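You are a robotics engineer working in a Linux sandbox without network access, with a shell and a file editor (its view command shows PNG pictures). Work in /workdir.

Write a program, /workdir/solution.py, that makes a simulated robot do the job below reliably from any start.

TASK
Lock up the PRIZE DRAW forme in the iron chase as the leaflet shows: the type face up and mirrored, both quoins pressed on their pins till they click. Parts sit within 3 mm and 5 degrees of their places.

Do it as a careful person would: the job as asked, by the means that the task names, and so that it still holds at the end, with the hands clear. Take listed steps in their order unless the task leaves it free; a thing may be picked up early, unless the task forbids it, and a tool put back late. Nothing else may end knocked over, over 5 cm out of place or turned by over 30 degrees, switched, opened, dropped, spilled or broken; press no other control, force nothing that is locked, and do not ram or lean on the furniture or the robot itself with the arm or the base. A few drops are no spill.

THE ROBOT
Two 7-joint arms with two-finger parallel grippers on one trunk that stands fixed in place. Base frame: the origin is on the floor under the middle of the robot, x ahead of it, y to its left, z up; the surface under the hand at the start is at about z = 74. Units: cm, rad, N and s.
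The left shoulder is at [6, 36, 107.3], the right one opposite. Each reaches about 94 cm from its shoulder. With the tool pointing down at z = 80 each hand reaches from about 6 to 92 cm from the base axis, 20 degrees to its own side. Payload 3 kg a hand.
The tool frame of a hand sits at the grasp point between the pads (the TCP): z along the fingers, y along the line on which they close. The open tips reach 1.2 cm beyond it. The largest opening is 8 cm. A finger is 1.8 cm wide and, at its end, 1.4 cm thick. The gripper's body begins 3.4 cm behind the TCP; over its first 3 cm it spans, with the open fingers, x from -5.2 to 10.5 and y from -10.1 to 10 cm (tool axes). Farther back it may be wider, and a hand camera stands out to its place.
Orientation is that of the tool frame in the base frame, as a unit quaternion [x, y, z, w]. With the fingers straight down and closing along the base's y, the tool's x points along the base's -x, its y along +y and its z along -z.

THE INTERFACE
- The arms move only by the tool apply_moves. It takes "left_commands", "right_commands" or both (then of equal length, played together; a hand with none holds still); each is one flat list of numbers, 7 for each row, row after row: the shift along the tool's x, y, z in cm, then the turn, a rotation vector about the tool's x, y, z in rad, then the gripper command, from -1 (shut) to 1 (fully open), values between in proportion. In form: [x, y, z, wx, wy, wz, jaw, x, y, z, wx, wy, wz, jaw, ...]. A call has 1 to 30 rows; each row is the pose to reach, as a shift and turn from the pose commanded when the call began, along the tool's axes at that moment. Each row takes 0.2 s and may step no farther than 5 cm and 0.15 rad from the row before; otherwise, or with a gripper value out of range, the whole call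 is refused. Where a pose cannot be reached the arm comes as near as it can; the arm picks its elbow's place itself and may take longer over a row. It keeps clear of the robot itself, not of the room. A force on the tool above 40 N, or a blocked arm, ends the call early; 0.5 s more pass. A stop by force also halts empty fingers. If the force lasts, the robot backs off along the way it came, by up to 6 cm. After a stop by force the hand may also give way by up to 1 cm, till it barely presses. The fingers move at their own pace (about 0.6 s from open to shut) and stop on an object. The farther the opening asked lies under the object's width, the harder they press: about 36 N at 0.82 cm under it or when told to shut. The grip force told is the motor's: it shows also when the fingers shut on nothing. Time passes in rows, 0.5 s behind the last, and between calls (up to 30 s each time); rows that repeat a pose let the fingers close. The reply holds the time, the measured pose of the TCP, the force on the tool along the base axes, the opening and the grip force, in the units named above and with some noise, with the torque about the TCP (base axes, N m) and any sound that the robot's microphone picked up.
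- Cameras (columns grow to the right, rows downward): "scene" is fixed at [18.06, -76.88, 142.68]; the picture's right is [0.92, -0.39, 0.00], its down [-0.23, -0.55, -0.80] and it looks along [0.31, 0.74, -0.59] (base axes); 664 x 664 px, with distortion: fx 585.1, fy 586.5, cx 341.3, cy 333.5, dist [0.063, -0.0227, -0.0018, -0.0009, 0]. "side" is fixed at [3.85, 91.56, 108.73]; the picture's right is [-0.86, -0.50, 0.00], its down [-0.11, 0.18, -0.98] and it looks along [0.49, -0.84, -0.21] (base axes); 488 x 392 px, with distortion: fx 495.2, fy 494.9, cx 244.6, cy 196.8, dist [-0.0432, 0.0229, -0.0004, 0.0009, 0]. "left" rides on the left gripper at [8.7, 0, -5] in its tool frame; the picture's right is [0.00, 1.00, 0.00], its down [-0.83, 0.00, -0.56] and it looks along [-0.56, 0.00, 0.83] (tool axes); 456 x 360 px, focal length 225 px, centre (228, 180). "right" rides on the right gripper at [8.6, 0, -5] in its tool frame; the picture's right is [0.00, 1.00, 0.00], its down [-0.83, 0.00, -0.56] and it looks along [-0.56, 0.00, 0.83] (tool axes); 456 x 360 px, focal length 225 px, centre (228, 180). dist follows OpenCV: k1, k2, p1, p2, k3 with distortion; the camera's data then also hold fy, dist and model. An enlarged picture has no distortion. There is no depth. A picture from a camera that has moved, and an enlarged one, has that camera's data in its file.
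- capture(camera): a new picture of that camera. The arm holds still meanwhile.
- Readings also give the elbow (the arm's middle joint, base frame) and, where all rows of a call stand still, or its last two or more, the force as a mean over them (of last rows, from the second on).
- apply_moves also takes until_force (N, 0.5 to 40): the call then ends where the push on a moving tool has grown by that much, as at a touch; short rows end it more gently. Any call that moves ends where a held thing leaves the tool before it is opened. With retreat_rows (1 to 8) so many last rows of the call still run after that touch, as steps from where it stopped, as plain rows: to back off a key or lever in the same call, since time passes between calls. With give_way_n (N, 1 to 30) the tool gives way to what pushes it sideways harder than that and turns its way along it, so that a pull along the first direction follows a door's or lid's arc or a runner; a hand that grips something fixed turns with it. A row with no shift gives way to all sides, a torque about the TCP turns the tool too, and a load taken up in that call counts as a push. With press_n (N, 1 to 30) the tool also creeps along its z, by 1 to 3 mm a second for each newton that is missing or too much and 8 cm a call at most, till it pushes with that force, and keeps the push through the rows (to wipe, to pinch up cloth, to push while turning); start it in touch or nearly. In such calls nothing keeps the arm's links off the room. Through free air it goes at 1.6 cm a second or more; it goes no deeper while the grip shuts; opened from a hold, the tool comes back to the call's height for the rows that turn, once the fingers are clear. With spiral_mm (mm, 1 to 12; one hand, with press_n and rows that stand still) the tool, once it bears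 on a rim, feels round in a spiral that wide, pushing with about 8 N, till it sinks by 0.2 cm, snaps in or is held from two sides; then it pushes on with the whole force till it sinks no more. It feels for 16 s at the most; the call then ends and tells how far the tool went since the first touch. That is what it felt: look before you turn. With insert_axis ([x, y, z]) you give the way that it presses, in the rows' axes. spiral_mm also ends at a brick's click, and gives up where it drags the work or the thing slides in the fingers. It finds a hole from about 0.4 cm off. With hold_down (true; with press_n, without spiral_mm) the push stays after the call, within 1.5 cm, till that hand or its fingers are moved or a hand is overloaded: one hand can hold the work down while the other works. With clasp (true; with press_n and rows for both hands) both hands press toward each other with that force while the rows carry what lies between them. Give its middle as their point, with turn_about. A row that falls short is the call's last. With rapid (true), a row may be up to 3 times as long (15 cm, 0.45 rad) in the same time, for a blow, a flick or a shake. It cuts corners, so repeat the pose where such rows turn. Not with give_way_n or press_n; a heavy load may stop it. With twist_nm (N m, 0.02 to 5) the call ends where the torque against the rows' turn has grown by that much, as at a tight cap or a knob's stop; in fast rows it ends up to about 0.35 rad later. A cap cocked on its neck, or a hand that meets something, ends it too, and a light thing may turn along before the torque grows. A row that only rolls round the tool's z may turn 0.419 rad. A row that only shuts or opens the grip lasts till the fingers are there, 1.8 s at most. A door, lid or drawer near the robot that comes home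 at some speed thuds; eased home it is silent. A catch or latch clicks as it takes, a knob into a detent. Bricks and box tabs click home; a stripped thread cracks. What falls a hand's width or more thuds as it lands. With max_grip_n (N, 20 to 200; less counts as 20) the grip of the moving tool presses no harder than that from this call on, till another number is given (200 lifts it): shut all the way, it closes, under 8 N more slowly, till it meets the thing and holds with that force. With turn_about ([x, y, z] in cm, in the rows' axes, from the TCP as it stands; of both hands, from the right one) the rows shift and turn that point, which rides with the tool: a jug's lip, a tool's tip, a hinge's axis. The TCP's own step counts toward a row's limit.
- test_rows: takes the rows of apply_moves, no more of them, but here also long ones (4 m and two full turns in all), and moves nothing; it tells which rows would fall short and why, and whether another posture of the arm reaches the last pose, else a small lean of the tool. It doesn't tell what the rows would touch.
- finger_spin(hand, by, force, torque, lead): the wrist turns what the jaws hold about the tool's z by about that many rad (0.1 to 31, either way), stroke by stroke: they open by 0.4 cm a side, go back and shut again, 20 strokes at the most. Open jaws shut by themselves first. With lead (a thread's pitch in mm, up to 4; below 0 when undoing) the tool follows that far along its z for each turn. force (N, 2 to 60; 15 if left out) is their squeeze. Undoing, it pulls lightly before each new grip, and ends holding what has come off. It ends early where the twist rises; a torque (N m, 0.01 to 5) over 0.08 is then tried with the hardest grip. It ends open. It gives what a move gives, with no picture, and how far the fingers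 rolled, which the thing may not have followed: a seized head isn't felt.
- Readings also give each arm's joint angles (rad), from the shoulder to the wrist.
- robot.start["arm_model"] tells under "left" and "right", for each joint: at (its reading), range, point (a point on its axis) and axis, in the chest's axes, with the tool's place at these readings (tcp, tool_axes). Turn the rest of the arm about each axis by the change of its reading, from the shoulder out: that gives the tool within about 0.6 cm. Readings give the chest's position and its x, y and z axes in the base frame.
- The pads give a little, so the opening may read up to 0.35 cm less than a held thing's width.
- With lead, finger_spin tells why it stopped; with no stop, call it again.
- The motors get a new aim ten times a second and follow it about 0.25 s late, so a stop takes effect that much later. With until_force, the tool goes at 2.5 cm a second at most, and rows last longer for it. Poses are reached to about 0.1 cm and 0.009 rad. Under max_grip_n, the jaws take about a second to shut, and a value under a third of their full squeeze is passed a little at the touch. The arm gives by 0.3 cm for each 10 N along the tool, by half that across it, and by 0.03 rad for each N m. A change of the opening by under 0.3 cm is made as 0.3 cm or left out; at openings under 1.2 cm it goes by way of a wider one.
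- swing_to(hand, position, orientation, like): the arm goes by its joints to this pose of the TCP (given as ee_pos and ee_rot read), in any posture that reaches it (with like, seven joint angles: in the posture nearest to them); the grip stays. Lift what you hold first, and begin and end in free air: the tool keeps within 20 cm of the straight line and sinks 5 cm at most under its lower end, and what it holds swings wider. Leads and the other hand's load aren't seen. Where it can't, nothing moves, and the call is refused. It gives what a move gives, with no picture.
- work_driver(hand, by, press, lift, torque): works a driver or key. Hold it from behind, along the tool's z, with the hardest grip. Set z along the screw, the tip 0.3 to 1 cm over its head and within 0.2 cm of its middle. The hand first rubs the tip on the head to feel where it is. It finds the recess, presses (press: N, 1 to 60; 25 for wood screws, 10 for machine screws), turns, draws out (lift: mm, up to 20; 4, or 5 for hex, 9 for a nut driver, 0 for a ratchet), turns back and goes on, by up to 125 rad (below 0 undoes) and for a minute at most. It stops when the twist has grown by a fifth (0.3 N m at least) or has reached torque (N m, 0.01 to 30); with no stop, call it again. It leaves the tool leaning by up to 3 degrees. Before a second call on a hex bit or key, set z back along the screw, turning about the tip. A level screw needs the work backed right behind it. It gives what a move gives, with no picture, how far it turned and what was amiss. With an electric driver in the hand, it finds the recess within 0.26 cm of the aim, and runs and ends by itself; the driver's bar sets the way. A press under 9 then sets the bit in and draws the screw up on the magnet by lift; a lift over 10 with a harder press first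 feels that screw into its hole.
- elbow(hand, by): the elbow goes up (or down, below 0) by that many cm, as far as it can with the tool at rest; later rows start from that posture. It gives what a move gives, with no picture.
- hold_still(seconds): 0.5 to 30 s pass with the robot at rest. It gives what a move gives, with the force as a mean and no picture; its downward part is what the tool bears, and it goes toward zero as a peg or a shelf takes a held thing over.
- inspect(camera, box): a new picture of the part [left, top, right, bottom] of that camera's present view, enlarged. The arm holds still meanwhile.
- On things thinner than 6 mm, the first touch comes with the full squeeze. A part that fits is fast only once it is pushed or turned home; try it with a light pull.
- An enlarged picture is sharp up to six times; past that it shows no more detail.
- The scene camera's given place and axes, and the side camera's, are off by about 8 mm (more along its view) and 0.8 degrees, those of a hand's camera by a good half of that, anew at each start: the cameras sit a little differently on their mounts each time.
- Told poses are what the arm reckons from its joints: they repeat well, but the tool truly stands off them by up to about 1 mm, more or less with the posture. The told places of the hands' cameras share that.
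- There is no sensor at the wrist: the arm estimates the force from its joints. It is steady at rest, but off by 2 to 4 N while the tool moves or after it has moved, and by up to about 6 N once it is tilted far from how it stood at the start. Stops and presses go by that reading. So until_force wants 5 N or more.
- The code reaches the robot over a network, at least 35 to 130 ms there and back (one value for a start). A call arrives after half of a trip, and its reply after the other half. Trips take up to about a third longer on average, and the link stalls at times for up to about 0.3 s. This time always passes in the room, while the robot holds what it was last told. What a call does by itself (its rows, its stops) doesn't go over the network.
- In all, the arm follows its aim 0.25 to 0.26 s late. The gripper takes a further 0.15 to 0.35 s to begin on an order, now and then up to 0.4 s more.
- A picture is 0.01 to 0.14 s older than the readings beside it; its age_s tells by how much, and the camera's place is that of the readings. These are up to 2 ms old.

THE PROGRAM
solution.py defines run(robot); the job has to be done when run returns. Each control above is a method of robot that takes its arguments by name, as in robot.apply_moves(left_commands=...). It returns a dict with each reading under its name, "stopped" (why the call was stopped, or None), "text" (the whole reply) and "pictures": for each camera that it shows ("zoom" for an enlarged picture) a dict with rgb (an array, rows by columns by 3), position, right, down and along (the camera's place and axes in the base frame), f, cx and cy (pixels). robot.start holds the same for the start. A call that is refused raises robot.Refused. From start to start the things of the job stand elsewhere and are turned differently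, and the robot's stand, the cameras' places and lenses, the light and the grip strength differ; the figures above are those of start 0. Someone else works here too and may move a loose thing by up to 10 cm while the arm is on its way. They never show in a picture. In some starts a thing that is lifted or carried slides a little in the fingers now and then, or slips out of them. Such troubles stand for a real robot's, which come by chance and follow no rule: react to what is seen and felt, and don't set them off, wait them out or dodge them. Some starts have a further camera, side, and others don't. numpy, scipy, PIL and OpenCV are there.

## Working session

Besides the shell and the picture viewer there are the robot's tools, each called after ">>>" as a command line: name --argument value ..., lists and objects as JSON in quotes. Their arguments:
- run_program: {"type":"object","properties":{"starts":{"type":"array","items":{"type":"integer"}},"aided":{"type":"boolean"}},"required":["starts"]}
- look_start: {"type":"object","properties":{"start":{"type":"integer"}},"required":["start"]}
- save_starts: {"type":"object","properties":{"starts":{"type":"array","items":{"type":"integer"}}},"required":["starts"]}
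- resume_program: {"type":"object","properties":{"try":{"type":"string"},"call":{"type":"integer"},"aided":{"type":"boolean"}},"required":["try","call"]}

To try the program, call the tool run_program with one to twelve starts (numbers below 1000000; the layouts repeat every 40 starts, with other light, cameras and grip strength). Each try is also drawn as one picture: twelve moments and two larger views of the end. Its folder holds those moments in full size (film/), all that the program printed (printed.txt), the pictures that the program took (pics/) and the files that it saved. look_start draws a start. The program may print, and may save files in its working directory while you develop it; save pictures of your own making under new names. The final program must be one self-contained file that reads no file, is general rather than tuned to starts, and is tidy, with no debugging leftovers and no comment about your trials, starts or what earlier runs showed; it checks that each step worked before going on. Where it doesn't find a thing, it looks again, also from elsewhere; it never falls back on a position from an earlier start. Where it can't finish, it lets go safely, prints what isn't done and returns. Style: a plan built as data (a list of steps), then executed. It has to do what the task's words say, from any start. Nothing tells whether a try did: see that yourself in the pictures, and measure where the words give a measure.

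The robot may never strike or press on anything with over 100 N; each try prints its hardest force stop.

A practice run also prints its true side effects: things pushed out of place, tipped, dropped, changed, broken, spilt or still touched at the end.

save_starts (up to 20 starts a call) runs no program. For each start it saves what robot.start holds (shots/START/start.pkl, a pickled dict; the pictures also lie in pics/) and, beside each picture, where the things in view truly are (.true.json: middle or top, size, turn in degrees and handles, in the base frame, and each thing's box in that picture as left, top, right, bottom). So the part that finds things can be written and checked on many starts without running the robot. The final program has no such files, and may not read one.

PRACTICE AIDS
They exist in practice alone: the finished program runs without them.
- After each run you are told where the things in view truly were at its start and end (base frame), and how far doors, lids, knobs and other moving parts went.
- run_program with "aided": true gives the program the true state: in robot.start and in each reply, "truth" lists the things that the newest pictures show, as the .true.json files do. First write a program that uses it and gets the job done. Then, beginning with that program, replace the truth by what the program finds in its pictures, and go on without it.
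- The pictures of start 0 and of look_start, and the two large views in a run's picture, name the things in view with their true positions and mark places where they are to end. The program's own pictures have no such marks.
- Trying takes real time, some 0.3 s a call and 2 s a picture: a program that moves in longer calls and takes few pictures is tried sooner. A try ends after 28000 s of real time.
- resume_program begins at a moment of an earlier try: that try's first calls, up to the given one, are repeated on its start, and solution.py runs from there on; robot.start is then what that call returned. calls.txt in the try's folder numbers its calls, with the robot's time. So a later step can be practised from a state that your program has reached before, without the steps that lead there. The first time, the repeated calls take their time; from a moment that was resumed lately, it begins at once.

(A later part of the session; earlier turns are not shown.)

```bash
cd /workdir && cat src/p3_bench.py src/p4_hand.py src/p5_look.py
```

```text
# ---------------------------------------------------------------- what is known of the bench

STOCK = Counter(list(SHAPES) + ['R', 'long bar', 'short bar'])
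# Directions of a part that may point upward.
FACE_UP = ((0, 0, 2),)
LEANING = tuple((x, y, 2) for x, y in itertools.product((-1, 0, 1), repeat=2) if x or y)
ON_ITS_SIDE = tuple((x, y, z) for x, y in ((2, 0), (-2, 0), (0, 2), (0, -2)) for z in (0, 1)) + ((0, 0, -2),)
SURE, LIKELY = 0.55, 0.3
GRID = 4


@dataclass(eq=False)
class Part:
    kind: str
    pose: np.ndarray
    score: float = 0.0

    @property
    def shape(self):
        return SHAPES[self.kind]

    @property
    def box(self):
        return Box(self.pose, self.shape.half)

    @property
    def skin(self):
        return carry(self.pose, self.shape.skin)

    @property
    def is_face_up(self):
        return max((self.pose @ twin)[2, 2] for twin in self.shape.twins) > 0.7

    @property
    def credit(self):
        """The score, discounted where the face that tells the parts apart is turned away."""
        return self.score * (1.0 if self.is_face_up else 0.7)

    def off(self, pose):
        """How far its corners are from where they would be at that pose."""
        corners = CORNERS * self.shape.half
        return min(np.linalg.norm(carry(self.pose @ twin, corners) - carry(pose, corners), axis=1).max()
                   for twin in self.shape.twins)

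    def clashes(self, other):
        return (length(where(self.pose) - where(other.pose)) < self.shape.radius + other.shape.radius
                and other.box.distance(carry(self.pose, 0.6 * self.shape.skin)).min() < -0.15)


class Bench:
    """The chase, the stone under it, the leaflet and the parts. The origin of the stone is the middle of its top."""

    def __init__(self):
        self.chase = self.stone = self.leaflet = None
        self.loose, self.forme = [], []

    def move_chase(self, pose):
        for part in self.forme:
            part.pose = pose @ inverse(self.chase) @ part.pose
        self.chase = pose

    def table(self):
        return block(self.stone, (-70, -STONE.half[1] - 3.4, -STONE_THICKNESS - 4),
                     (STONE.half[0] + 4.8, 45, -STONE_THICKNESS))

    def slab(self):
        return block(self.stone, -STONE.half * [1, 1, 0], STONE.half * [1, 1, 0] - STONE_THICKNESS * Z)

    def stand(self):
        return block(self.leaflet, (-LEAFLET.half[0], 0, 0), (LEAFLET.half[0], LEAFLET_HEIGHT, -18))

    def supports(self):
        return [self.table(), self.slab()] + CHASE.solids(self.chase) + [part.box for part in self.forme]

    def solids(self, but=None):
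        """Everything that a hand or a carried part could hit, or that could hide something."""
        if self.leaflet is None:
            return []
        parts = [part.box for part in self.loose + self.forme if part is not but]
        return [self.table(), self.slab(), self.stand()] + CHASE.solids(self.chase) + parts

    def refit(self, part, views, slacks=(0.3, 0.2, 0.12, 0.06)):
        """Fit a loose part to the views, as something that rests on what is under it."""
        shape, reach = part.shape, part.shape.radius + 3
        supports = [box.grown([-0.1, -0.1, 0]) for box in near(self.supports(), where(part.pose), reach)]
        others = near([other.box for other in self.loose if other is not part], where(part.pose), reach)
        screens = [box.grown(-0.08) for box in supports] + [box.grown(0.15) for box in others]
        score, pose = fit(shape, part.pose, views, FREE, screens, slacks)
        score *= ramp(abs(height_over(carry(pose, shape.skin), supports)), 2.0, 0.3)
        if slope(pose) < 0.13:
            level = levelled(pose)
            sole = np.r_[level[:2, 3], carry(level, shape.skin)[:, 2].min()]
            gap = height_over(carry(level, shape.skin), supports)
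            if abs(gap) < 0.7 and height_over(sole[None], supports) < gap + 0.1:
                score, pose = fit(shape, sunk(level, gap, views[0].eye), views, LEVEL, screens, slacks[1:])
        part.score, part.pose = score, pose
        return part

    def guesses(self, kind, views, places, ups, tries):
        """The likeliest ways for a part of this kind to lie near any of the places."""
        shape, hits, tried = SHAPES[kind], [], []
        for place, view in places:
            if view.hints_at(shape.stuff, place):
                hits += [(*hit, view) for hit in search(shape, view, place, shape.attitudes(ups), GRID / 2)]
        for hint, pose, view in sorted(hits, key=lambda hit: -hit[0]):
            if hint < 0.5 or len(tried) == tries:
                break
            gap = height_over(carry(pose, shape.skin), self.supports())
            part = Part(kind, sunk(pose, np.clip(gap, -3, 3), view.eye))
            if not any(map(part.clashes, self.loose + self.forme)) and all(part.off(other) > 0.4 for other in tried):
                tried.append(part.pose)
                yield self.refit(part, best_views(views, where(part.pose)))

    def discover(self, views, places):
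        """Add the parts that the views show near these places and that are still unaccounted for."""
        found = []
        places = [(place, view) for place in places for view in best_views(views, place)[:1] if view.merit(place)]
        for ups, enough in ((FACE_UP, SURE), (LEANING, SURE), (ON_ITS_SIDE, LIKELY)):
            taken = [self.stand()] + [part.box for part in self.loose + self.forme]
            places = [(place, view) for place, view in places if not near(taken, place, 0.3)]
            found += [part for kind in self.missing() for part in self.guesses(kind, views, places, ups, 10)]
            for part in sorted(found, key=lambda part: -part.credit):
                if part.credit > enough and part.kind in self.missing():
                    if not any(map(part.clashes, self.loose + self.forme)):
                        self.loose.append(part)
        return found

    def missing(self):
        return STOCK - Counter(part.kind for part in self.loose + self.forme)

    def places(self):
        """A grid over the stone and round it, at the height of a part's middle."""
        return carry(self.stone, [(x, y, 0.7) for x in range(-49, 46, GRID) for y in range(-18, 28, GRID)])


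def near(boxes, point, reach):
    return [box for box in boxes if box.distance(point) < reach]


def height_over(points, boxes):
    """How far the points could sink together before one of them meets a box's top."""
    return min([(points[:, 2] - box.top(points)).min() for box in boxes], default=np.inf)


def sunk(pose, by, eye):
    """The pose lowered along the line of sight, so that it stays where it is in the picture."""
    ray = where(pose) - eye
    return shift(ray * by / -ray[2]) @ pose


def best_views(views, point):
    return sorted(views, key=lambda view: -view.merit(point))[:4]


# ---------------------------------------------------------------- the hands

class Setback(Exception):
    """A move or a check did not turn out as planned."""


DOWN = turn(PI * Y)
WIDE_OPEN, TIP = 8.0, 1.2
BODY_POINTS = np.vstack([carry(box.pose, skin(box.half, step)) for step, box in (
    (1.0, block(np.eye(4), (-2.1, -10.2, -3.4), (2.1, 10.2, -6.5))),
    (1.6, block(np.eye(4), (-3.1, -10.3, -6.5), (3.1, 10.3, -10.0))),
    (1.2, block(np.eye(4), (-5.2, -1.9, -3.9), (-2.7, 1.9, -8.0))),
    (1.2, block(np.eye(4), (6.7, -1.4, -3.3), (10.7, 1.4, -7.2))),
    (4.0, block(np.eye(4), (-8.0, -8.0, -10.0), (8.0, 8.0, -28.0))))])


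@functools.cache
def finger_points(opening):
    return np.vstack([carry(box.pose, skin(box.half, 0.47)) for box in finger_solids(np.eye(4), opening)])


def clearance(points, boxes):
    return min([box.distance(points).min() for box in boxes], default=np.inf)


def pointing(place, yaw, lean=0 * X):
    """The pose of a tool that points down, turned by a yaw and then leaned by a level rotation vector."""
    return shift(place) @ turn(lean) @ turn(yaw * Z) @ DOWN


class Hand:
    """One arm with its gripper and camera. 'aim' is the pose last commanded, 'pose' the one last measured."""

    def __init__(self, robot, name):
        self.robot, self.name = robot, name
        self.side = 1 if name == 'left' else -1
        self.read(robot.start)
        self.aim, self.jaws = self.pose, WIDE_OPEN
        model, self.lens = robot.start['arm_model'][name], robot.start['pictures'][name]
        self.shoulder = robot.start['chest position'] + np.array(model['point'][1]) @ robot.start['chest axes']
        self.roll_middle, self.roll_play = np.mean(model['range'][6]), np.ptp(model['range'][6]) / 2
        self.camera = inverse(self.pose) @ camera_pose(self.lens)
        self.mount, self.tint = np.eye(4), None
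        self.load = self.grip = None

    def read(self, reply):
        self.reply = reply
        self.pose = shift(reply[self.name + '_ee_pos'])
        self.pose[:3, :3] = Rotation.from_quat(reply[self.name + '_ee_rot']).as_matrix()
        self.opening = reply[self.name + '_width']

    def strain(self, pose):
        """0 where the arm reaches the pose with ease, 1 at the end of its reach or of its wrist's roll."""
        shoulder = carry(inverse(pose), self.shoulder) + 20.7 * Z
        stretch = math.hypot(shoulder[2], length(shoulder[:2]) - 8.8)
        elbow = 0.55 * shoulder + pose[2, :3] * math.sqrt(max(0.0, 36 ** 2 - (stretch / 2) ** 2))
        roll = abs(wrap(heading(elbow) - self.roll_middle))
        return max(0.0, (stretch - 63) / 7, (30 - stretch) / 7, (roll - self.roll_play + 0.55) / 0.3)

    def course(self, start, end, pace=4.5):
        """The poses of the rows from one pose to another, turning the way round that the wrist allows."""
        ends = []
        for pose in (start, end):
            lean = unit(np.cross(-Z, pose[:3, 2])) * math.acos(min(1.0, -pose[2, 2]))
            middle = heading(where(pose) - self.shoulder) + self.roll_middle
            ends.append(np.r_[where(pose), middle + wrap(heading(-(turn(-lean) @ pose)[:3, 0]) - middle), lean])
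        change = ends[1] - ends[0]
        rows = math.ceil(max(length(change[:3]) / pace, length(change[3:]) / min(0.125, pace / 6), 0.1))
        return [pointing(row[:3], row[3], row[4:]) for row in np.linspace(*ends, rows + 1)[1:]]

    def move(self, *goals, pace=4.5, opening=None, pause=0, **options):
        """Go through the goals. Tells whether a touch ended the move."""
        self.jaws = self.jaws if opening is None else min(opening, WIDE_OPEN)
        poses = [pose for start, end in zip((self.aim, *goals), goals) for pose in self.course(start, end, pace)]
        poses += poses[-1:] * pause
        for rows in np.array_split(np.array(poses), math.ceil(len(poses) / 22)):
            steps = [np.r_[where(step), turn_between(np.eye(4), step), self.jaws / 4 - 1]
                     for step in inverse(self.aim) @ rows]
            lag = where(self.aim) - where(self.pose)
            self.read(self.robot.apply_moves(**{self.name + '_commands': np.round(steps, 5).ravel().tolist()},
                                             **options))
            stopped = self.reply['stopped'] or ''
            if 'as was asked' in stopped:
                self.aim = nearest_on([self.aim, *rows], where(self.pose))
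                return True
            if stopped or 'out of reach' in self.reply['text']:
                self.aim = self.pose
                raise Setback(stopped or 'a pose was out of reach')
            self.aim = moved_to(rows[-1], where(self.pose) + lag) if 'press_n' in options else rows[-1]
        return False

    def set_jaws(self, opening):
        self.move(self.aim, opening=opening)

    def points(self, pose):
        """Points all over the hand and what it holds."""
        load = [carry(self.grip, self.load.shape.skin)] if self.load else []
        return carry(pose, np.vstack([BODY_POINTS, finger_points(round(self.jaws, 1)), *load]))

    def view(self, point=None, span=None):
        """A picture that reaches at least 'span' to all sides of the point, or the camera's whole field."""
        size = np.array(self.lens['rgb'].shape[1::-1])
        middle, half = size / 2, size / 2
        if point is not None:
            local = carry(inverse(self.pose @ self.camera @ self.mount), point)
            half = half * np.clip(span * length(local) / local[2] ** 2 * self.lens['f'] / half[1], 1 / 6, 1)
            middle = np.clip(local[:2] / local[2] * self.lens['f'] + middle, half, size - half)
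        box = np.rint(np.r_[middle - half, middle + half]).astype(int).tolist()
        picture = self.robot.inspect(camera=self.name, box=box)['pictures']['zoom']
        return View(picture, camera_pose(picture) @ inverse(self.camera), self.opening, self.mount, self.tint)


def nearest_on(poses, point):
    """The pose on the line through the poses that is nearest to the point."""
    found = []
    for start, end in zip(poses, poses[1:]):
        way = where(end) - where(start)
        share = np.clip((point - where(start)) @ way / (way @ way + 1e-9), 0, 1)
        found.append(shift(share * way) @ turned(start, share * turn_between(start, end)))
    return min(found, key=lambda pose: length(where(pose) - point))


# ---------------------------------------------------------------- getting about and looking

TABLE_HEIGHT = 74.0
GAZE = 0.45  # the angle between the tool's z and a line of sight that passes well clear of the fingers


class Surveyor:
    """Moves the hands about over the bench and keeps what is known of it up to date."""

    def __init__(self, robot):
        self.robot = robot
        self.hands = [Hand(robot, 'right'), Hand(robot, 'left')]
        self.hand = None
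        self.bench = Bench()

    def use(self, hand):
        """Give the bench to this hand; the other one waits at its own side."""
        if hand is not self.hand:
            self.park(self.other(hand))
            self.hand = hand
        return hand

    def other(self, hand):
        return self.hands[hand is self.hands[0]]

    def park(self, hand):
        self.travel(hand, pointing(hand.shoulder + [36, 12 * hand.side, 0], -0.8 * hand.side))

    def travel(self, hand, goal, opening=None):
        """Go to the goal through free air, by the lowest way that keeps the hand and its load clear."""
        solids = self.bench.solids()
        margin = min(1.6, *[clearance(hand.points(pose), solids) - 0.1 for pose in (hand.aim, goal)])
        for up, back in ((0, 0), (3, 0), (7, 0), (4, 7), (12, 6), (8, 15), (20, 12)):
            height = max(hand.aim[2, 3], goal[2, 3], min(hand.aim[2, 3], goal[2, 3]) + up)
            stops = [moved_to(pose, [pose[0, 3] - back, pose[1, 3], height]) for pose in (hand.aim, goal) if up]
            route = [hand.aim, *stops, goal]
            poses = [pose for start, end in zip(route, route[1:]) for pose in hand.course(start, end, 2.0)]
            if all(clearance(hand.points(pose), solids) > margin for pose in poses):
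                hand.move(*route[1:], opening=opening)
                return
        raise Setback('no clear way for the hand')

    def look(self, point, span, distance=22.0, lean=0.1, yaws=None, hands=None):
        """A view of the point's surroundings from this distance, so far off the vertical; None if out of reach."""
        solids, stances = self.bench.solids(), []
        for hand in hands or [hand for hand in self.hands if hand.load] or self.hands:
            for yaw in np.arange(16) * PI / 8 if yaws is None else yaws:
                pose = shift(point) @ turn(yaw * Z) @ turn((GAZE - lean) * Y) @ DOWN
                pose = pose @ shift(-where(hand.camera) - distance * turn(-GAZE * Y)[:3, 2])
                if hand.strain(pose) < 1 and clearance(hand.points(pose), solids) > 2.5:
                    cost = len(hand.course(hand.aim, pose)) + 12 * hand.strain(pose) + 60 * (hand is not self.hand)
                    stances.append((cost, hand, pose))
        if stances:
            _, hand, pose = min(stances, key=FIRST)
            self.travel(self.use(hand), pose, None if hand.load else WIDE_OPEN)
            return hand.view(point, span)
        return self.look(point, span, distance, lean + 0.2, None, hands) if yaws is None and lean < 0.8 else None

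    def look_round(self, point, span, distance, lean, sides=3, hands=None):
        """Views of the point from several sides, one after the other."""
        first = heading(-self.hand.aim[:3, 0])
        for yaws in np.linspace(0, 2 * PI, 5 * sides, endpoint=False).reshape(sides, 5):
            view = self.look(point, span, distance, lean, first + yaws[:3] - yaws[1] + yaws[0], hands)
            if view:
                yield view

    def find_chase(self):
        turns = [turn(Z * (angle - PI / 2)) for angle in np.arange(-0.5, 0.51, 0.035)]
        for x, y in ((57, 6), (67, 6), (55, -10), (50, 20)):
            centre = np.array([x, y, TABLE_HEIGHT + STONE_THICKNESS + FLOOR_THICKNESS])
            view = self.look(centre, 40, 40, 0.2)
            score, self.bench.chase = find(CHASE, [view], centre, turns, 16, (1, 1, 1, 1e-4, 1e-4, 0.3))
            if score > LIKELY:
                return
        raise Setback('the chase is nowhere to be seen')

    def calibrate(self, hand):
        """Find how the hand's camera sits, and its colour cast."""
        inward = (hand.shoulder - where(self.bench.chase)) * [1, 1, 0]
        nearer = max(0.0, length(inward) - 68)
        point = where(self.bench.chase) + nearer * unit(inward)
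        for distance, lean in ((24, 0.3), (28, 0.15), (22, 0.45)):
            pairs = [(hand.view(where(hand.pose), 4.0), view)
                     for view in self.look_round(point, 14 + nearer, distance, lean, 5, [hand])]
            if len(pairs) > 2:
                mount, chase, agree = find_mount(*map(list, zip(*pairs)), self.bench.chase)
                if agree:
                    floor = carry(chase, 0.6 * skin(INNER + 0.01, 3))
                    colours = np.vstack([view.sample(view.project(floor)[None])[0] for _, view in pairs])
                    hand.mount, hand.tint, self.bench.chase = mount, np.median(tones(colours), 0)[1:], chase
                    return
        raise Setback(f'the {hand.name} camera gives no steady view of the chase')

    def survey(self, frame):
        """Close and wide views of the whole stone, beginning at the side of the hand that is out."""
        close, wide = [], []
        for number, x in enumerate(np.array([-38, -19, 0, 19, 38]) * self.hand.side - 2):
            for y in (-8, 12)[::(-1) ** number]:
                view = self.look(carry(frame, [x, y, 1]), 14, 33, 0.0, hands=[self.hands[int(x < 0)]])
                if view:
                    close.append(view)
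                    wide += [self.hand.view()] if y > 0 else []
        return close, wide

    def take_stock(self):
        """Find the chase, the stone, the leaflet and the parts."""
        bench = self.bench
        self.use(self.hands[1])
        self.find_chase()
        for hand in self.hands[::-1]:
            self.calibrate(self.use(hand))
        close, wide = self.survey(bench.chase)
        turns = [turned(bench.chase, angle * Z) for angle in np.arange(-0.42, 0.43, 0.035)]
        on_stone, bench.stone = find(STONE, wide, where(bench.chase) - FLOOR_THICKNESS * Z, turns, 10)
        on_paper, bench.leaflet = find(LEAFLET, wide, carry(bench.stone, [0, 22, -STONE_THICKNESS]),
                                       turns @ turn(LEAFLET_SLOPE * X), 18)
        print('scores', on_stone, on_paper)  # DEBUG
        if min(on_stone, on_paper) < LIKELY / 2:
            raise Setback('the stone or the leaflet is nowhere to be seen')
        bench.discover(close + wide, bench.places())
```

```bash
cd /workdir && cat dbg.py x1.py x2.py dv.py fake.py t_det.py t_size.py st.py; cat runs/011_start16/printed.txt | head -80
```

```text
import pickle,time,traceback
np.set_printoptions(suppress=True,linewidth=170,precision=2)
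REC=[];TAG=['']
_view=Hand.view;_vinit=View.__init__
def vinit(self,picture,tool,opening,mount,tint):
    _vinit(self,picture,tool,opening,mount,tint);self.n=len(REC)
    REC.append(dict(pic=picture,tool=tool,opening=opening,tag=TAG[0]))
def view(self,*a,**k):
    v=_view(self,*a,**k);REC[-1].update(hand=self.name,time=self.reply['time']);return v
View.__init__=vinit;Hand.view=view
def state(S):
    B=S.bench
    return dict(chase=B.chase,stone=B.stone,leaflet=B.leaflet,loose=[(p.kind,p.pose,p.score) for p in B.loose],forme=[(p.kind,p.pose,p.score) for p in B.forme])
def dump(S,**k):
    pickle.dump(dict(rec=REC,log=LOG,cal={h.name:(h.mount,h.tint) for h in S.hands},state=state(S),**k),open('R.pkl','wb'))
LOG=[]
_read=Hand.read
def read(self,reply):
    _read(self,reply);n=self.name
    LOG.append(dict(hand=n,pose=self.pose,q=np.array(reply[n+'_joint angles']),elbow=np.array(reply[n+'_elbow']),time=reply['time'],f=np.array(reply[n+'_ft_force']),w=self.opening,g=reply[n+'_gripper_force'],stopped=reply['stopped'],text=reply['text'],tag=TAG[0]))
Hand.read=read
_move=Hand.move
def move(self,*a,**k):
    try: return _move(self,*a,**k)
    finally: LOG[-1].update(aim=self.aim,goal=a[-1],kw=k)
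Hand.move=move
def run(robot):
    S=Surveyor(robot)
    try:
        TAG[0]='stock';S.take_stock()
        print('t',S.hand.reply['time'],len(REC),where(S.bench.chase),[where(h.mount) for h in S.hands],S.bench.missing())
        ps=sorted(S.bench.loose,key=lambda p:-p.pose[1,3])
        for i,p in enumerate(ps):
            print(p.kind,round(p.score,2),where(p.pose),round(slope(p.pose),2),p.is_face_up)
            TAG[0]=f'near {S.bench.loose.index(p)}'
            try: vs=list(S.look_round(where(p.pose),p.shape.radius+2,17,.6,hands=[S.hands[int(p.pose[1,3]>S.bench.chase[1,3]-10)]]))
            except Setback as e: print('SETBACK',e,S.hand.reply['text'][-300:])
    except Exception: traceback.print_exc()
    dump(S)
def run(robot):
    S=Surveyor(robot)
    h=S.use(S.hands[0])
    def go(T,**k):
        try: h.move(T,**k)
        except Setback as e: print('   !',h.reply['text'].split('as far as the arm can')[-1][:90].split('\n')[0])
    def show(t): l=LOG[-1];print(t,l['q'],l['elbow'].round(),'strain %.1f'%h.strain(h.pose),'err',where(h.pose)-where(h.aim),(turn_between(h.aim,h.pose)*1e3).round())
    for P in([60,-20,90],[60,5,85]):
        for lean in(0,.15):
            for y in(0,1.5,3,3.5,1.5,0,-.8,-1.2,0):
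                go(pointing(P,y,-lean*bearing(y+PI/2)));show((P[1],lean,y))
    for T in(pointing([55,0,86],0),pointing([60,-5,86],1.5),pointing([50,5,86],3.1)):
        go(T);show('arr')
        for k in range(3): h.read(robot.hold_still(seconds=.7));show('hold')
        go(shift(-4*Z)@T,pace=.5,until_force=8);show('down')
        go(shift(.3*X)@h.aim,pace=.15,until_force=8);show('side')
    dump(S)
import os
os.environ['OMP_NUM_THREADS']='1';os.environ['OPENBLAS_NUM_THREADS']='1'
from lib import *
import pickle,time,glob,sys,re
from mont import mont
from st import truth
np.set_printoptions(suppress=True,linewidth=170,precision=3)
def tool_of(r,h): return shift(r[h+'_ee_pos'])@turn(Rotation.from_quat(r[h+'_ee_rot']).as_rotvec())
def cam_of(p): return shift(p['position'])@turn(Rotation.from_matrix(np.array([p['right'],p['down'],p['along']],float).T).as_rotvec())
def views_of(path):
    V=[]
    st=pickle.load(open('shots/%s/start.pkl'%re.search(r'start(\d+)',path).group(1),'rb'))
    rig={h:inverse(cam_of(st['pictures'][h]))@tool_of(st,h) for h in('left','right')}
    for d in pickle.load(open(path,'rb')):
        v=View(d['pic'],cam_of(d['pic'])@rig[d['hand']],d['read'][d['hand']+'_width'],np.eye(4),(0,0.1));v.hand=d['hand'];v.tag=d['tag'];v.rgb=d['pic']['rgb'];V.append(v)
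    return V
def draw(v,items,k=2,crop=None):
    im=cv2.resize(v.rgb[...,::-1],None,fx=k,fy=k,interpolation=cv2.INTER_CUBIC)
    for it in items:
        sh,T=it[:2]
        w=sh.edge_weights(carry(inverse(T),v.eye))
        for u in (v.project(carry(T,sh.edges[w>0,:3]))+.5)*k-.5:
            if abs(u).max()<1e4: cv2.circle(im,tuple(np.rint(u).astype(int)),1,(0,255,0),-1)
        if len(it)>2: cv2.putText(im,it[2],tuple((np.clip(v.project(where(T)),-1e3,1e3)*k).astype(int)),0,.5,(255,255,0),1)
    if crop is not None:
        u=(v.project(crop[0])+.5)*k;r=int(crop[1]/v.pixel_size(crop[0])*k)
        im=cv2.resize(cv2.getRectSubPix(im,(2*r,2*r),tuple(map(float,u))),(240,240),interpolation=cv2.INTER_AREA)
    return im
NAMES={'star ornament':'star','metal quad':'quad','long furniture bar':'long bar','short furniture bar':'short bar','thin reglet':'reglet',**{f'letter {c.lower()} block':c for c in 'PRIZEDAW'}}
S12=[1,3,5,7,9,10,11,12,13,14,15,16]
CH={0:(50,4),1:(50,4),7:(50,4),11:(50,4),3:(55,14),5:(55,4),9:(60,4),16:(60,4),10:(60,14),14:(60,14),12:(65,4),13:(65,4),15:(70,9)}
def true_chase(s): return shift([*CH[s],75.6])@turn(-Z*PI/2)
def load(s):
    C,m=pickle.load(open('cal.pkl','rb'))[s]
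    V=views_of(f'runs/009_start{s}/D.pkl' if s else 'runs/005_start0/D.pkl')
    P=carry(C,[(x,y,0) for x in range(-9,10,2) for y in range(-5,6,2)])
    for h in m:
        vs=[v for v in V if v.hand==h]
        if not vs: continue
        t=np.median(np.vstack([tones(v.sample(v.project(P)[None])[0])[v.shows(P)] for v in vs]),0)[1:]
        for v in vs: v.adjust(m[h],t)
    return C,V
def true_parts(s):
    return [(NAMES[t['name']],shift(t['centre'])@turn(Z*np.radians(t['yaw'])),t['tilt']) for t in truth(s)]
def rec(path):
    R=pickle.load(open(glob.glob(f'runs/{path}/R.pkl')[-1],'rb'));V=[]
    for n,d in enumerate(R['rec']):
        v=View(d['pic'],d['tool'],d['opening'],*R['cal'][d['hand']]);v.hand=d['hand'];v.tag=d['tag'];v.rgb=d['pic']['rgb'];v.n=n;v.time=d['time'];v.d=d;V.append(v)
    return V,bench_of(R['state']),R
def bench_of(st):
    B=Bench();B.chase,B.stone,B.leaflet=st['chase'],st['stone'],st['leaflet']
    B.loose=[Part(*p) for p in st['loose']];B.forme=[Part(*p) for p in st['forme']];return B
"a stand-in robot that only replays poses, to catch plain errors"
from dv import *
class Fake:
    class Refused(Exception): pass
    def __init__(s,n):
        s.start=pickle.load(open(f'shots/{n}/start.pkl','rb'));s.T={h:tool_of(s.start,h) for h in('left','right')};s.w={'left':8,'right':8};s.t=0
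    def apply_moves(s,**k):
        for h in s.T:
            if h+'_commands' in k:
                r=np.array(k[h+'_commands']).reshape(-1,7);assert len(r)<=30
                P=[np.eye(4)]+[shift(x[:3])@turn(x[3:6]) for x in r]
                for a,b in zip(P,P[1:]): assert length(where(a)-where(b))<5 and length(turn_between(a,b))<.15,(a,b)
                s.T[h]=s.T[h]@P[-1];s.w[h]=4*(r[-1,6]+1);s.t+=.2*len(r)+.6
        r=dict(stopped=None,text='',time=s.t)
        for h in s.T: r.update({h+'_ee_pos':where(s.T[h]),h+'_ee_rot':Rotation.from_matrix(s.T[h][:3,:3]).as_quat(),h+'_width':s.w[h]})
        return r
    def inspect(s,camera,box):
        p=s.start['pictures'][camera];C=s.T[camera]@inverse(tool_of(s.start,camera))@cam_of(p)
        return dict(pictures=dict(zoom=dict(p,position=where(C),right=C[:3,0],down=C[:3,1],along=C[:3,2])))
if __name__=='__main__':
  for c in ((50,4),(70,14),(70,4),(50,14)):
    r=Fake(15);S=Surveyor(r);S.use(S.hands[1]);S.look(np.array([57,6,75.6]),40,40,.2)
    C=S.bench.chase=shift([*c,75.6])@turn(-PI/2*Z)
    for h in S.hands[::-1]:
        S.use(h);print(h.name,[round(heading(-v.tool[:3,0]),1) for v in S.look_round(where(C),15,24,.3,5,[h])],r.t)
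    a,b=S.survey(C);print([(v.eye[:2].round().tolist(),round(heading(-v.tool[:3,0]),1)) for v in a],r.t)
from dv import *
def report(s,B,found=()):
    T=true_parts(s);out=[];ok=[]
    for n,P,tilt in T:
        c=[p for p in B.loose if length(where(p.pose)-where(P))<1.5]
        p=c[0] if c else None
        if p:
            tl=np.degrees(np.arccos(np.clip(p.pose[2,2] if len(p.shape.twins)<4 else abs(p.pose[2,2]),-1,1)));e=where(p.pose)-where(P)
            dy=np.degrees(wrap((heading(p.pose[:3,0])-heading(P[:3,0]))*min(2,len(p.shape.twins))))
            if p.kind==n and length(e)<.35 and abs(tl-tilt)<5 and(abs(dy)<10 or tilt>60): ok.append(p.score);continue
            out.append(f'{n}({tilt})->{p.kind} {p.score:.2f} e{length(e):.2f} t{tl:.0f} y{dy:.0f}')
        else: out.append(f'{n}({tilt}) MISSED {max([p.score for p in found if p.kind==n and length(where(p.pose)-where(P))<1],default=0):.2f}')
    ex=[f'{p.kind} {p.score:.2f}' for p in B.loose if all(length(where(p.pose)-where(P))>=1.5 for n,P,t in T)]
    return f'{s} ok{len(ok)} {np.percentile(ok,[0,50]).round(2)} {out} extra {ex}'
def one(s):
    C,V=load(s);V=[v for v in V if v.tag!='first']
    B=Bench();B.chase=C;B.stone,B.leaflet=pickle.load(open('bench.pkl','rb'))[s]
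    t=time.time();found=B.discover(V,B.places())
    mont([draw(v,[(p.shape,p.pose,f'{p.kind} {p.score:.2f}') for p in B.loose]) for v in V if v.focal>300],f'v/det{s}.png',3,660)
    pickle.dump(B,open(f'v/B{s}.pkl','wb'))
    return report(s,B,found)+f' {time.time()-t:.0f}s'
if __name__=='__main__':
    from multiprocessing import Pool
    cv2.setNumThreads(1)
    for r in Pool(2).imap(one,[int(a) for a in sys.argv[1:]] or S12): print(r,flush=True)
from dv import *
from collections import defaultdict
def sizefit(sh,T,views,zfix=None,screens=()):
    "pose + half-size corrections + relief + edge bias"
    rows=[];b=[];w=[]
    for v in views:
        o=Outline(sh,T,v,screens)
        if len(o.edges)<6: continue
        P,A,off,cl=o.match(T,.12);E=o.edges;a=A@T[:3,:3];mk=E[:,12]!=0
        n=(E[:,6:9]+E[:,9:12]*~mk[:,None])
        rows.append(np.c_[A,np.cross(P-where(T),A),a*n/2,-a[:,2]*(n[:,2]>0)*~mk*(sh.relief>0)]);b.append(off);w.append(cl*o.weights/(o.pixel**2*.16+.015**2))
    J=np.vstack(rows);b=np.concatenate(b);w=np.concatenate(w);x=np.zeros(10)
    Pm=np.diag([1,1,1,10,10,10,4,4,4,4.]);g=np.zeros(10)
    if zfix is not None:
        c=np.zeros(10);c[2]=1;c[6:9]=-abs(T[2,:3])/2;Pm=Pm+np.outer(c,c)*1e4;g=c*1e4*(zfix-carry(T,sh.skin)[:,2].min());Pm[3,3]=Pm[4,4]=1e6
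    for sc in(.2,.1,.05,.04):
        W=J.T*(w/(1+((b-J@x)/sc)**2)**2);x=np.linalg.solve(W@J+Pm,W@b+g)
    return np.r_[2*sh.half+x[6:9],sh.relief+x[9]]
if __name__=='__main__':
    R=defaultdict(list)
    for s in S12:
        C,V=load(s);B=pickle.load(open(f'v/B{s}.pkl','rb'))
        for p in B.loose:
            if slope(p.pose)<.01 and abs(p.skin[:,2].min()-75.25)<.2: R[p.kind].append(sizefit(p.shape,p.pose,[v for v in V if v.pixel_size(where(p.pose))<.12],C[2,3]-.4,[b.grown(-.05) for b in B.solids(p)]))
    for k in R: print(k,len(R[k]),np.median(R[k],0),np.std(R[k],0))
    C,V=load(0)
    for n,T,t in true_parts(0):
        vs=[v for v in V if v.focal>1000 and v.merit(where(T))>10 and v.tag not in('hand','corner')]
        if vs and not t:
            sc,T=fit(SHAPES[n],T,vs,LEVEL);print(n,round(sc,2),sizefit(SHAPES[n],T,vs,C[2,3]-.4))
import json,glob,pickle,numpy as np
def truth(s):
    T={}
    for f in glob.glob(f'shots/{s}/pics/*.true.json'):
        for t in json.load(open(f))['things']: T[(t['name'],tuple(t['centre']))]=t
    return list(T.values())
if __name__=='__main__':
    sz={}
    P=[]
    for s in range(20):
        T=truth(s); st=pickle.load(open(f'shots/{s}/start.pkl','rb'))
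        print(s,len(T),st['left_ee_pos'],st['right_ee_pos'],[ (c,p['rgb'].shape[:2],round(p['f'])) for c,p in st['pictures'].items()], st['chest position'])
        for h in('left','right'): print('    ',h,np.round(st['pictures'][h]['position']-st[h+'_ee_pos'],2),st['pictures'][h]['along'],st[h+'_ee_rot'],end='')
        print('\n    tilted',[(t['name'][:9],t['centre'],t['tilt']) for t in T if t['tilt']], set(t['foot_top_z'][0] for t in T))
        for t in T: sz.setdefault(t['name'],set()).add(tuple(t['size'])); P.append((t['name'],*t['centre']))
    for n in sz:
        a=np.array([p[1:] for p in P if p[0]==n]); print(n,sz[n],a.min(0),a.max(0))
(-20, 0, 0) [ 0.33  0.29 -0.04  2.17  0.02  0.68  0.27] [ 22. -31. 135.] strain 0.0 err [ 0.   -0.03  0.02] [2. 0. 0.]
(-20, 0, 1.5) [ 0.12  0.29  0.17  2.17 -0.08  0.69 -1.16] [ 23. -33. 135.] strain 0.0 err [-0.01 -0.02 -0.01] [-1.  4.  1.]
   ! : row 14 (row 14: joint 7 at its end (1 is at the shoulder); short by 0.0 cm and 0.105 rad
(-20, 0, 3) [ 1.56  1.47 -1.6   2.06  1.47  1.55  2.07] [ 15.  -5. 111.] strain 0.0 err [0. 0. 0.] [0. 0. 0.]
   ! : row 1 (row 1: joint 7 at its end (1 is at the shoulder); short by 0.0 cm and 0.105 rad)
(-20, 0, 3.5) [ 1.55  1.59 -1.66  2.06  1.55  1.66  2.07] [ 15.  -4. 107.] strain 0.0 err [0. 0. 0.] [0. 0. 0.]
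(-20, 0, 1.5) [ 1.56  1.28 -1.51  2.06  1.34  1.39 -1.98] [ 15.  -6. 116.] strain 0.0 err [-0.03  0.03 -0.01] [1. 1. 4.]
(-20, 0, 0) [ 1.56  1.37 -1.55  2.06  1.4   1.46 -0.49] [ 15.  -5. 113.] strain 0.0 err [-0.04  0.01 -0.01] [ 0. -2.  0.]
(-20, 0, -0.8) [ 1.56  1.41 -1.57  2.06  1.43  1.49  0.31] [ 14.  -5. 112.] strain 0.0 err [-0.04  0.   -0.01] [-5. -2. -4.]
(-20, 0, -1.2) [ 1.56  1.42 -1.58  2.06  1.44  1.5   0.71] [ 14.  -5. 112.] strain 0.0 err [-0.03 -0.01 -0.02] [-6. -1.  2.]
(-20, 0, 0) [ 1.56  1.37 -1.55  2.06  1.4   1.46 -0.49] [ 14.  -5. 113.] strain 0.0 err [-0.02 -0.03 -0.01] [-0.  0.  2.]
(-20, 0.15, 0) [ 1.65  1.4  -1.55  2.16  1.51  1.32 -0.52] [ 12.  -4. 113.] strain 0.0 err [-0.04 -0.06 -0.05] [ 0. -0.  0.]
(-20, 0.15, 1.5) [ 1.53  1.26 -1.52  2.1   1.46  1.45 -2.06] [ 15.  -6. 116.] strain 0.0 err [-0.01 -0.07 -0.06] [ 2. -2.  7.]
   ! : row 14 (row 14: joint 7 at its end (1 is at the shoulder); short by 0.0 cm and 0.087 rad
(-20, 0.15, 3) [ 1.47  1.57 -1.66  1.97  1.51  1.78  2.08] [ 17.  -5. 108.] strain 0.0 err [0. 0. 0.] [0. 0. 0.]
   ! : row 1 (row 1: joint 7 at its end (1 is at the shoulder); short by 0.1 cm and 0.122 rad)
(-20, 0.15, 3.5) [ 1.47  1.57 -1.66  1.97  1.51  1.78  2.07] [ 17.  -5. 108.] strain 0.0 err [0. 0. 0.] [0. 0. 0.]
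(-20, 0.15, 1.5) [ 1.53  1.26 -1.52  2.09  1.46  1.45 -2.05] [ 15.  -6. 116.] strain 0.0 err [-0.02  0.    0.02] [ 2.  1. -1.]
(-20, 0.15, 0) [ 1.65  1.4  -1.55  2.16  1.51  1.33 -0.51] [ 12.  -4. 112.] strain 0.0 err [-0.06  0.04  0.09] [-2.  2. -2.]
(-20, 0.15, -0.8) [ 1.64  1.41 -1.55  2.11  1.39  1.33  0.35] [ 12.  -4. 112.] strain 0.0 err [-0.07  0.01  0.06] [ 3.  1. -2.]
(-20, 0.15, -1.2) [ 1.62  1.44 -1.56  2.07  1.35  1.39  0.77] [ 13.  -4. 112.] strain 0.0 err [-0.02  0.01  0.05] [ 0. -1.  0.]
(-20, 0.15, 0) [ 1.64  1.31 -1.52  2.16  1.46  1.25 -0.52] [ 12.  -5. 115.] strain 0.0 err [0.01 0.01 0.04] [ 2. -2.  2.]
(5, 0, 0) [ 1.59  1.4  -1.39  1.59  1.39  1.39  0.04] [ 14.  -4. 111.] strain 0.0 err [0.   0.03 0.03] [-6.  0. -2.]
(5, 0, 1.5) [ 1.58  1.33 -1.33  1.6   1.33  1.33 -1.46] [ 14.  -5. 113.] strain 0.0 err [-0.05  0.05  0.08] [4. 1. 1.]
(5, 0, 3) [ 1.56  1.26 -1.26  1.6   1.25  1.27 -2.95] [ 14.  -5. 115.] strain 2.7 err [-0.02  0.05  0.07] [-2.  2.  2.]
   ! : row 10 (row 10: joint 7 at its end (1 is at the shoulder); short by 0.0 cm and 0.122 rad
(5, 0, 3.5) [ 1.61  1.49 -1.47  1.59  1.49  1.47  2.07] [ 13.  -4. 109.] strain 0.0 err [0. 0. 0.] [0. 0. 0.]
(5, 0, 1.5) [ 1.57  1.3  -1.3   1.6   1.3   1.31 -1.45] [ 14.  -5. 114.] strain 0.0 err [ 0.05 -0.01  0.  ] [-3.  0. -1.]
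(5, 0, 0) [ 1.58  1.36 -1.36  1.59  1.36  1.36  0.04] [ 14.  -5. 112.] strain 0.0 err [ 0.04 -0.05 -0.02] [ 0.  2. -8.]
(5, 0, -0.8) [ 1.59  1.4  -1.4   1.59  1.4   1.39  0.83] [ 13.  -4. 111.] strain 0.0 err [ 0.04 -0.02  0.02] [ 0.  0. -3.]
(5, 0, -1.2) [ 1.59  1.42 -1.41  1.59  1.42  1.41  1.23] [ 13.  -4. 111.] strain 0.0 err [ 0.07 -0.05  0.03] [-2.  1. -3.]
(5, 0, 0) [ 1.58  1.37 -1.36  1.59  1.37  1.37  0.04] [ 14.  -5. 112.] strain 0.0 err [ 0.04 -0.03 -0.01] [-2.  4. -4.]
(5, 0.15, 0) [ 1.68  1.4  -1.38  1.7   1.42  1.21  0.02] [ 11.  -4. 111.] strain 0.0 err [ 0.05 -0.05  0.03] [-4.  4. -0.]
(5, 0.15, 1.5) [ 1.58  1.28 -1.3   1.68  1.46  1.29 -1.56] [ 14.  -5. 114.] strain 0.0 err [ 0.01 -0.01 -0.02] [0. 5. 0.]
(5, 0.15, 3) [ 1.45  1.25 -1.23  1.49  1.23  1.43 -2.94] [ 17.  -6. 115.] strain 2.5 err [ 0.03  0.03 -0.02] [-4.  1.  3.]
   ! : row 10 (row 10: joint 7 at its end (1 is at the shoulder); short by 0.0 cm and 0.157 rad
(5, 0.15, 3.5) [ 1.5   1.54 -1.53  1.44  1.5   1.68  2.08] [ 17.  -5. 108.] strain 0.0 err [0. 0. 0.] [0. 0. 0.]
(5, 0.15, 1.5) [ 1.59  1.31 -1.33  1.68  1.49  1.31 -1.57] [ 13.  -5. 113.] strain 0.0 err [-0.02  0.   -0.01] [0. 5. 9.]
(5, 0.15, 0) [ 1.69  1.44 -1.4   1.7   1.46  1.24  0.01] [ 10.  -4. 110.] strain 0.0 err [-0.03 -0.03  0.04] [6. 4. 0.]
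(5, 0.15, -0.8) [ 1.65  1.43 -1.4   1.62  1.32  1.29  0.89] [ 12.  -4. 110.] strain 0.0 err [-0.06  0.01 -0.03] [ 2. -1. -1.]
(5, 0.15, -1.2) [ 1.62  1.44 -1.41  1.56  1.3   1.37  1.3 ] [ 13.  -4. 110.] strain 0.0 err [-0.03 -0.02  0.01] [6. 0. 0.]
(5, 0.15, 0) [ 1.68  1.37 -1.35  1.71  1.4   1.18  0.01] [ 11.  -4. 112.] strain 0.0 err [-0.03  0.04  0.  ] [ 6. -4.  4.]
arr [ 1.76  1.28 -1.38  1.9   1.35  1.3  -0.09] [  8.  -4. 115.] strain 0.0 err [-0.02 -0.01  0.01] [ 2. -4.  6.]
hold [ 1.76  1.28 -1.38  1.9   1.34  1.3  -0.08] [  8.  -4. 115.] strain 0.0 err [ 0.   -0.02  0.  ] [-2. -2.  4.]
hold [ 1.76  1.28 -1.38  1.9   1.34  1.3  -0.08] [  8.  -4. 115.] strain 0.0 err [ 0.   -0.03  0.  ] [-2. -2.  4.]
hold [ 1.76  1.28 -1.38  1.9   1.34  1.3  -0.08] [  8.  -4. 115.] strain 0.0 err [ 0.   -0.02  0.  ] [-2. -2.  4.]
down [ 1.74  1.32 -1.32  1.89  1.4   1.26 -0.09] [  9.  -4. 113.] strain 0.0 err [0.   0.02 0.02] [-2. -2.  4.]
side [ 1.73  1.32 -1.32  1.88  1.4   1.26 -0.09] [  9.  -4. 113.] strain 0.0 err [-0.09 -0.02  0.04] [-2. -2.  4.]
arr [ 1.59  1.2  -1.32  1.85  1.28  1.24 -1.67] [ 13.  -6. 117.] strain 0.0 err [ 0.01 -0.04 -0.02] [ 7. -2.  6.]
hold [ 1.59  1.21 -1.32  1.85  1.28  1.24 -1.67] [ 13.  -6. 117.] strain 0.0 err [ 0.01 -0.04 -0.03] [ 6. -3.  3.]
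hold [ 1.59  1.21 -1.32  1.85  1.28  1.24 -1.67] [ 13.  -6. 117.] strain 0.0 err [ 0.01 -0.04 -0.02] [ 6. -3.  3.]
hold [ 1.59  1.21 -1.32  1.85  1.28  1.24 -1.67] [ 13.  -6. 117.] strain 0.0 err [ 0.01 -0.04 -0.03] [ 7. -2.  3.]
down [ 1.57  1.25 -1.26  1.84  1.33  1.2  -1.68] [ 14.  -5. 115.] strain 0.0 err [ 0.01 -0.05  0.  ] [ 6. -3.  3.]
side [ 1.56  1.25 -1.25  1.83  1.33  1.2  -1.68] [ 14.  -5. 115.] strain 0.0 err [-0.03 -0.01  0.02] [ 6. -0.  3.]
arr [ 1.84  1.06 -1.25  1.94  1.17  1.12 -3.03] [  6.  -6. 120.] strain 2.8 err [ 0.01 -0.1   0.08] [ 6. -0.  4.]
hold [ 1.84  1.06 -1.25  1.94  1.17  1.12 -3.03] [  6.  -6. 120.] strain 2.8 err [ 0.01 -0.07  0.09] [ 4. -2.  4.]
hold [ 1.84  1.06 -1.25  1.94  1.17  1.12 -3.03] [  6.  -6. 120.] strain 2.8 err [ 0.01 -0.07  0.09] [ 4. -2.  4.]
hold [ 1.84  1.06 -1.25  1.94  1.17  1.12 -3.03] [  6.  -6. 120.] strain 2.8 err [ 0.01 -0.07  0.09] [ 4. -2.  4.]
down [ 1.8   1.11 -1.18  1.93  1.23  1.07 -3.05] [  7.  -5. 119.] strain 2.8 err [-0.05 -0.05  0.03] [ 4. -0.  6.]
side [ 1.79  1.11 -1.18  1.92  1.23  1.07 -3.05] [  7.  -5. 119.] strain 2.7 err [-0.07 -0.06  0.07] [ 4. -0.  6.]
```

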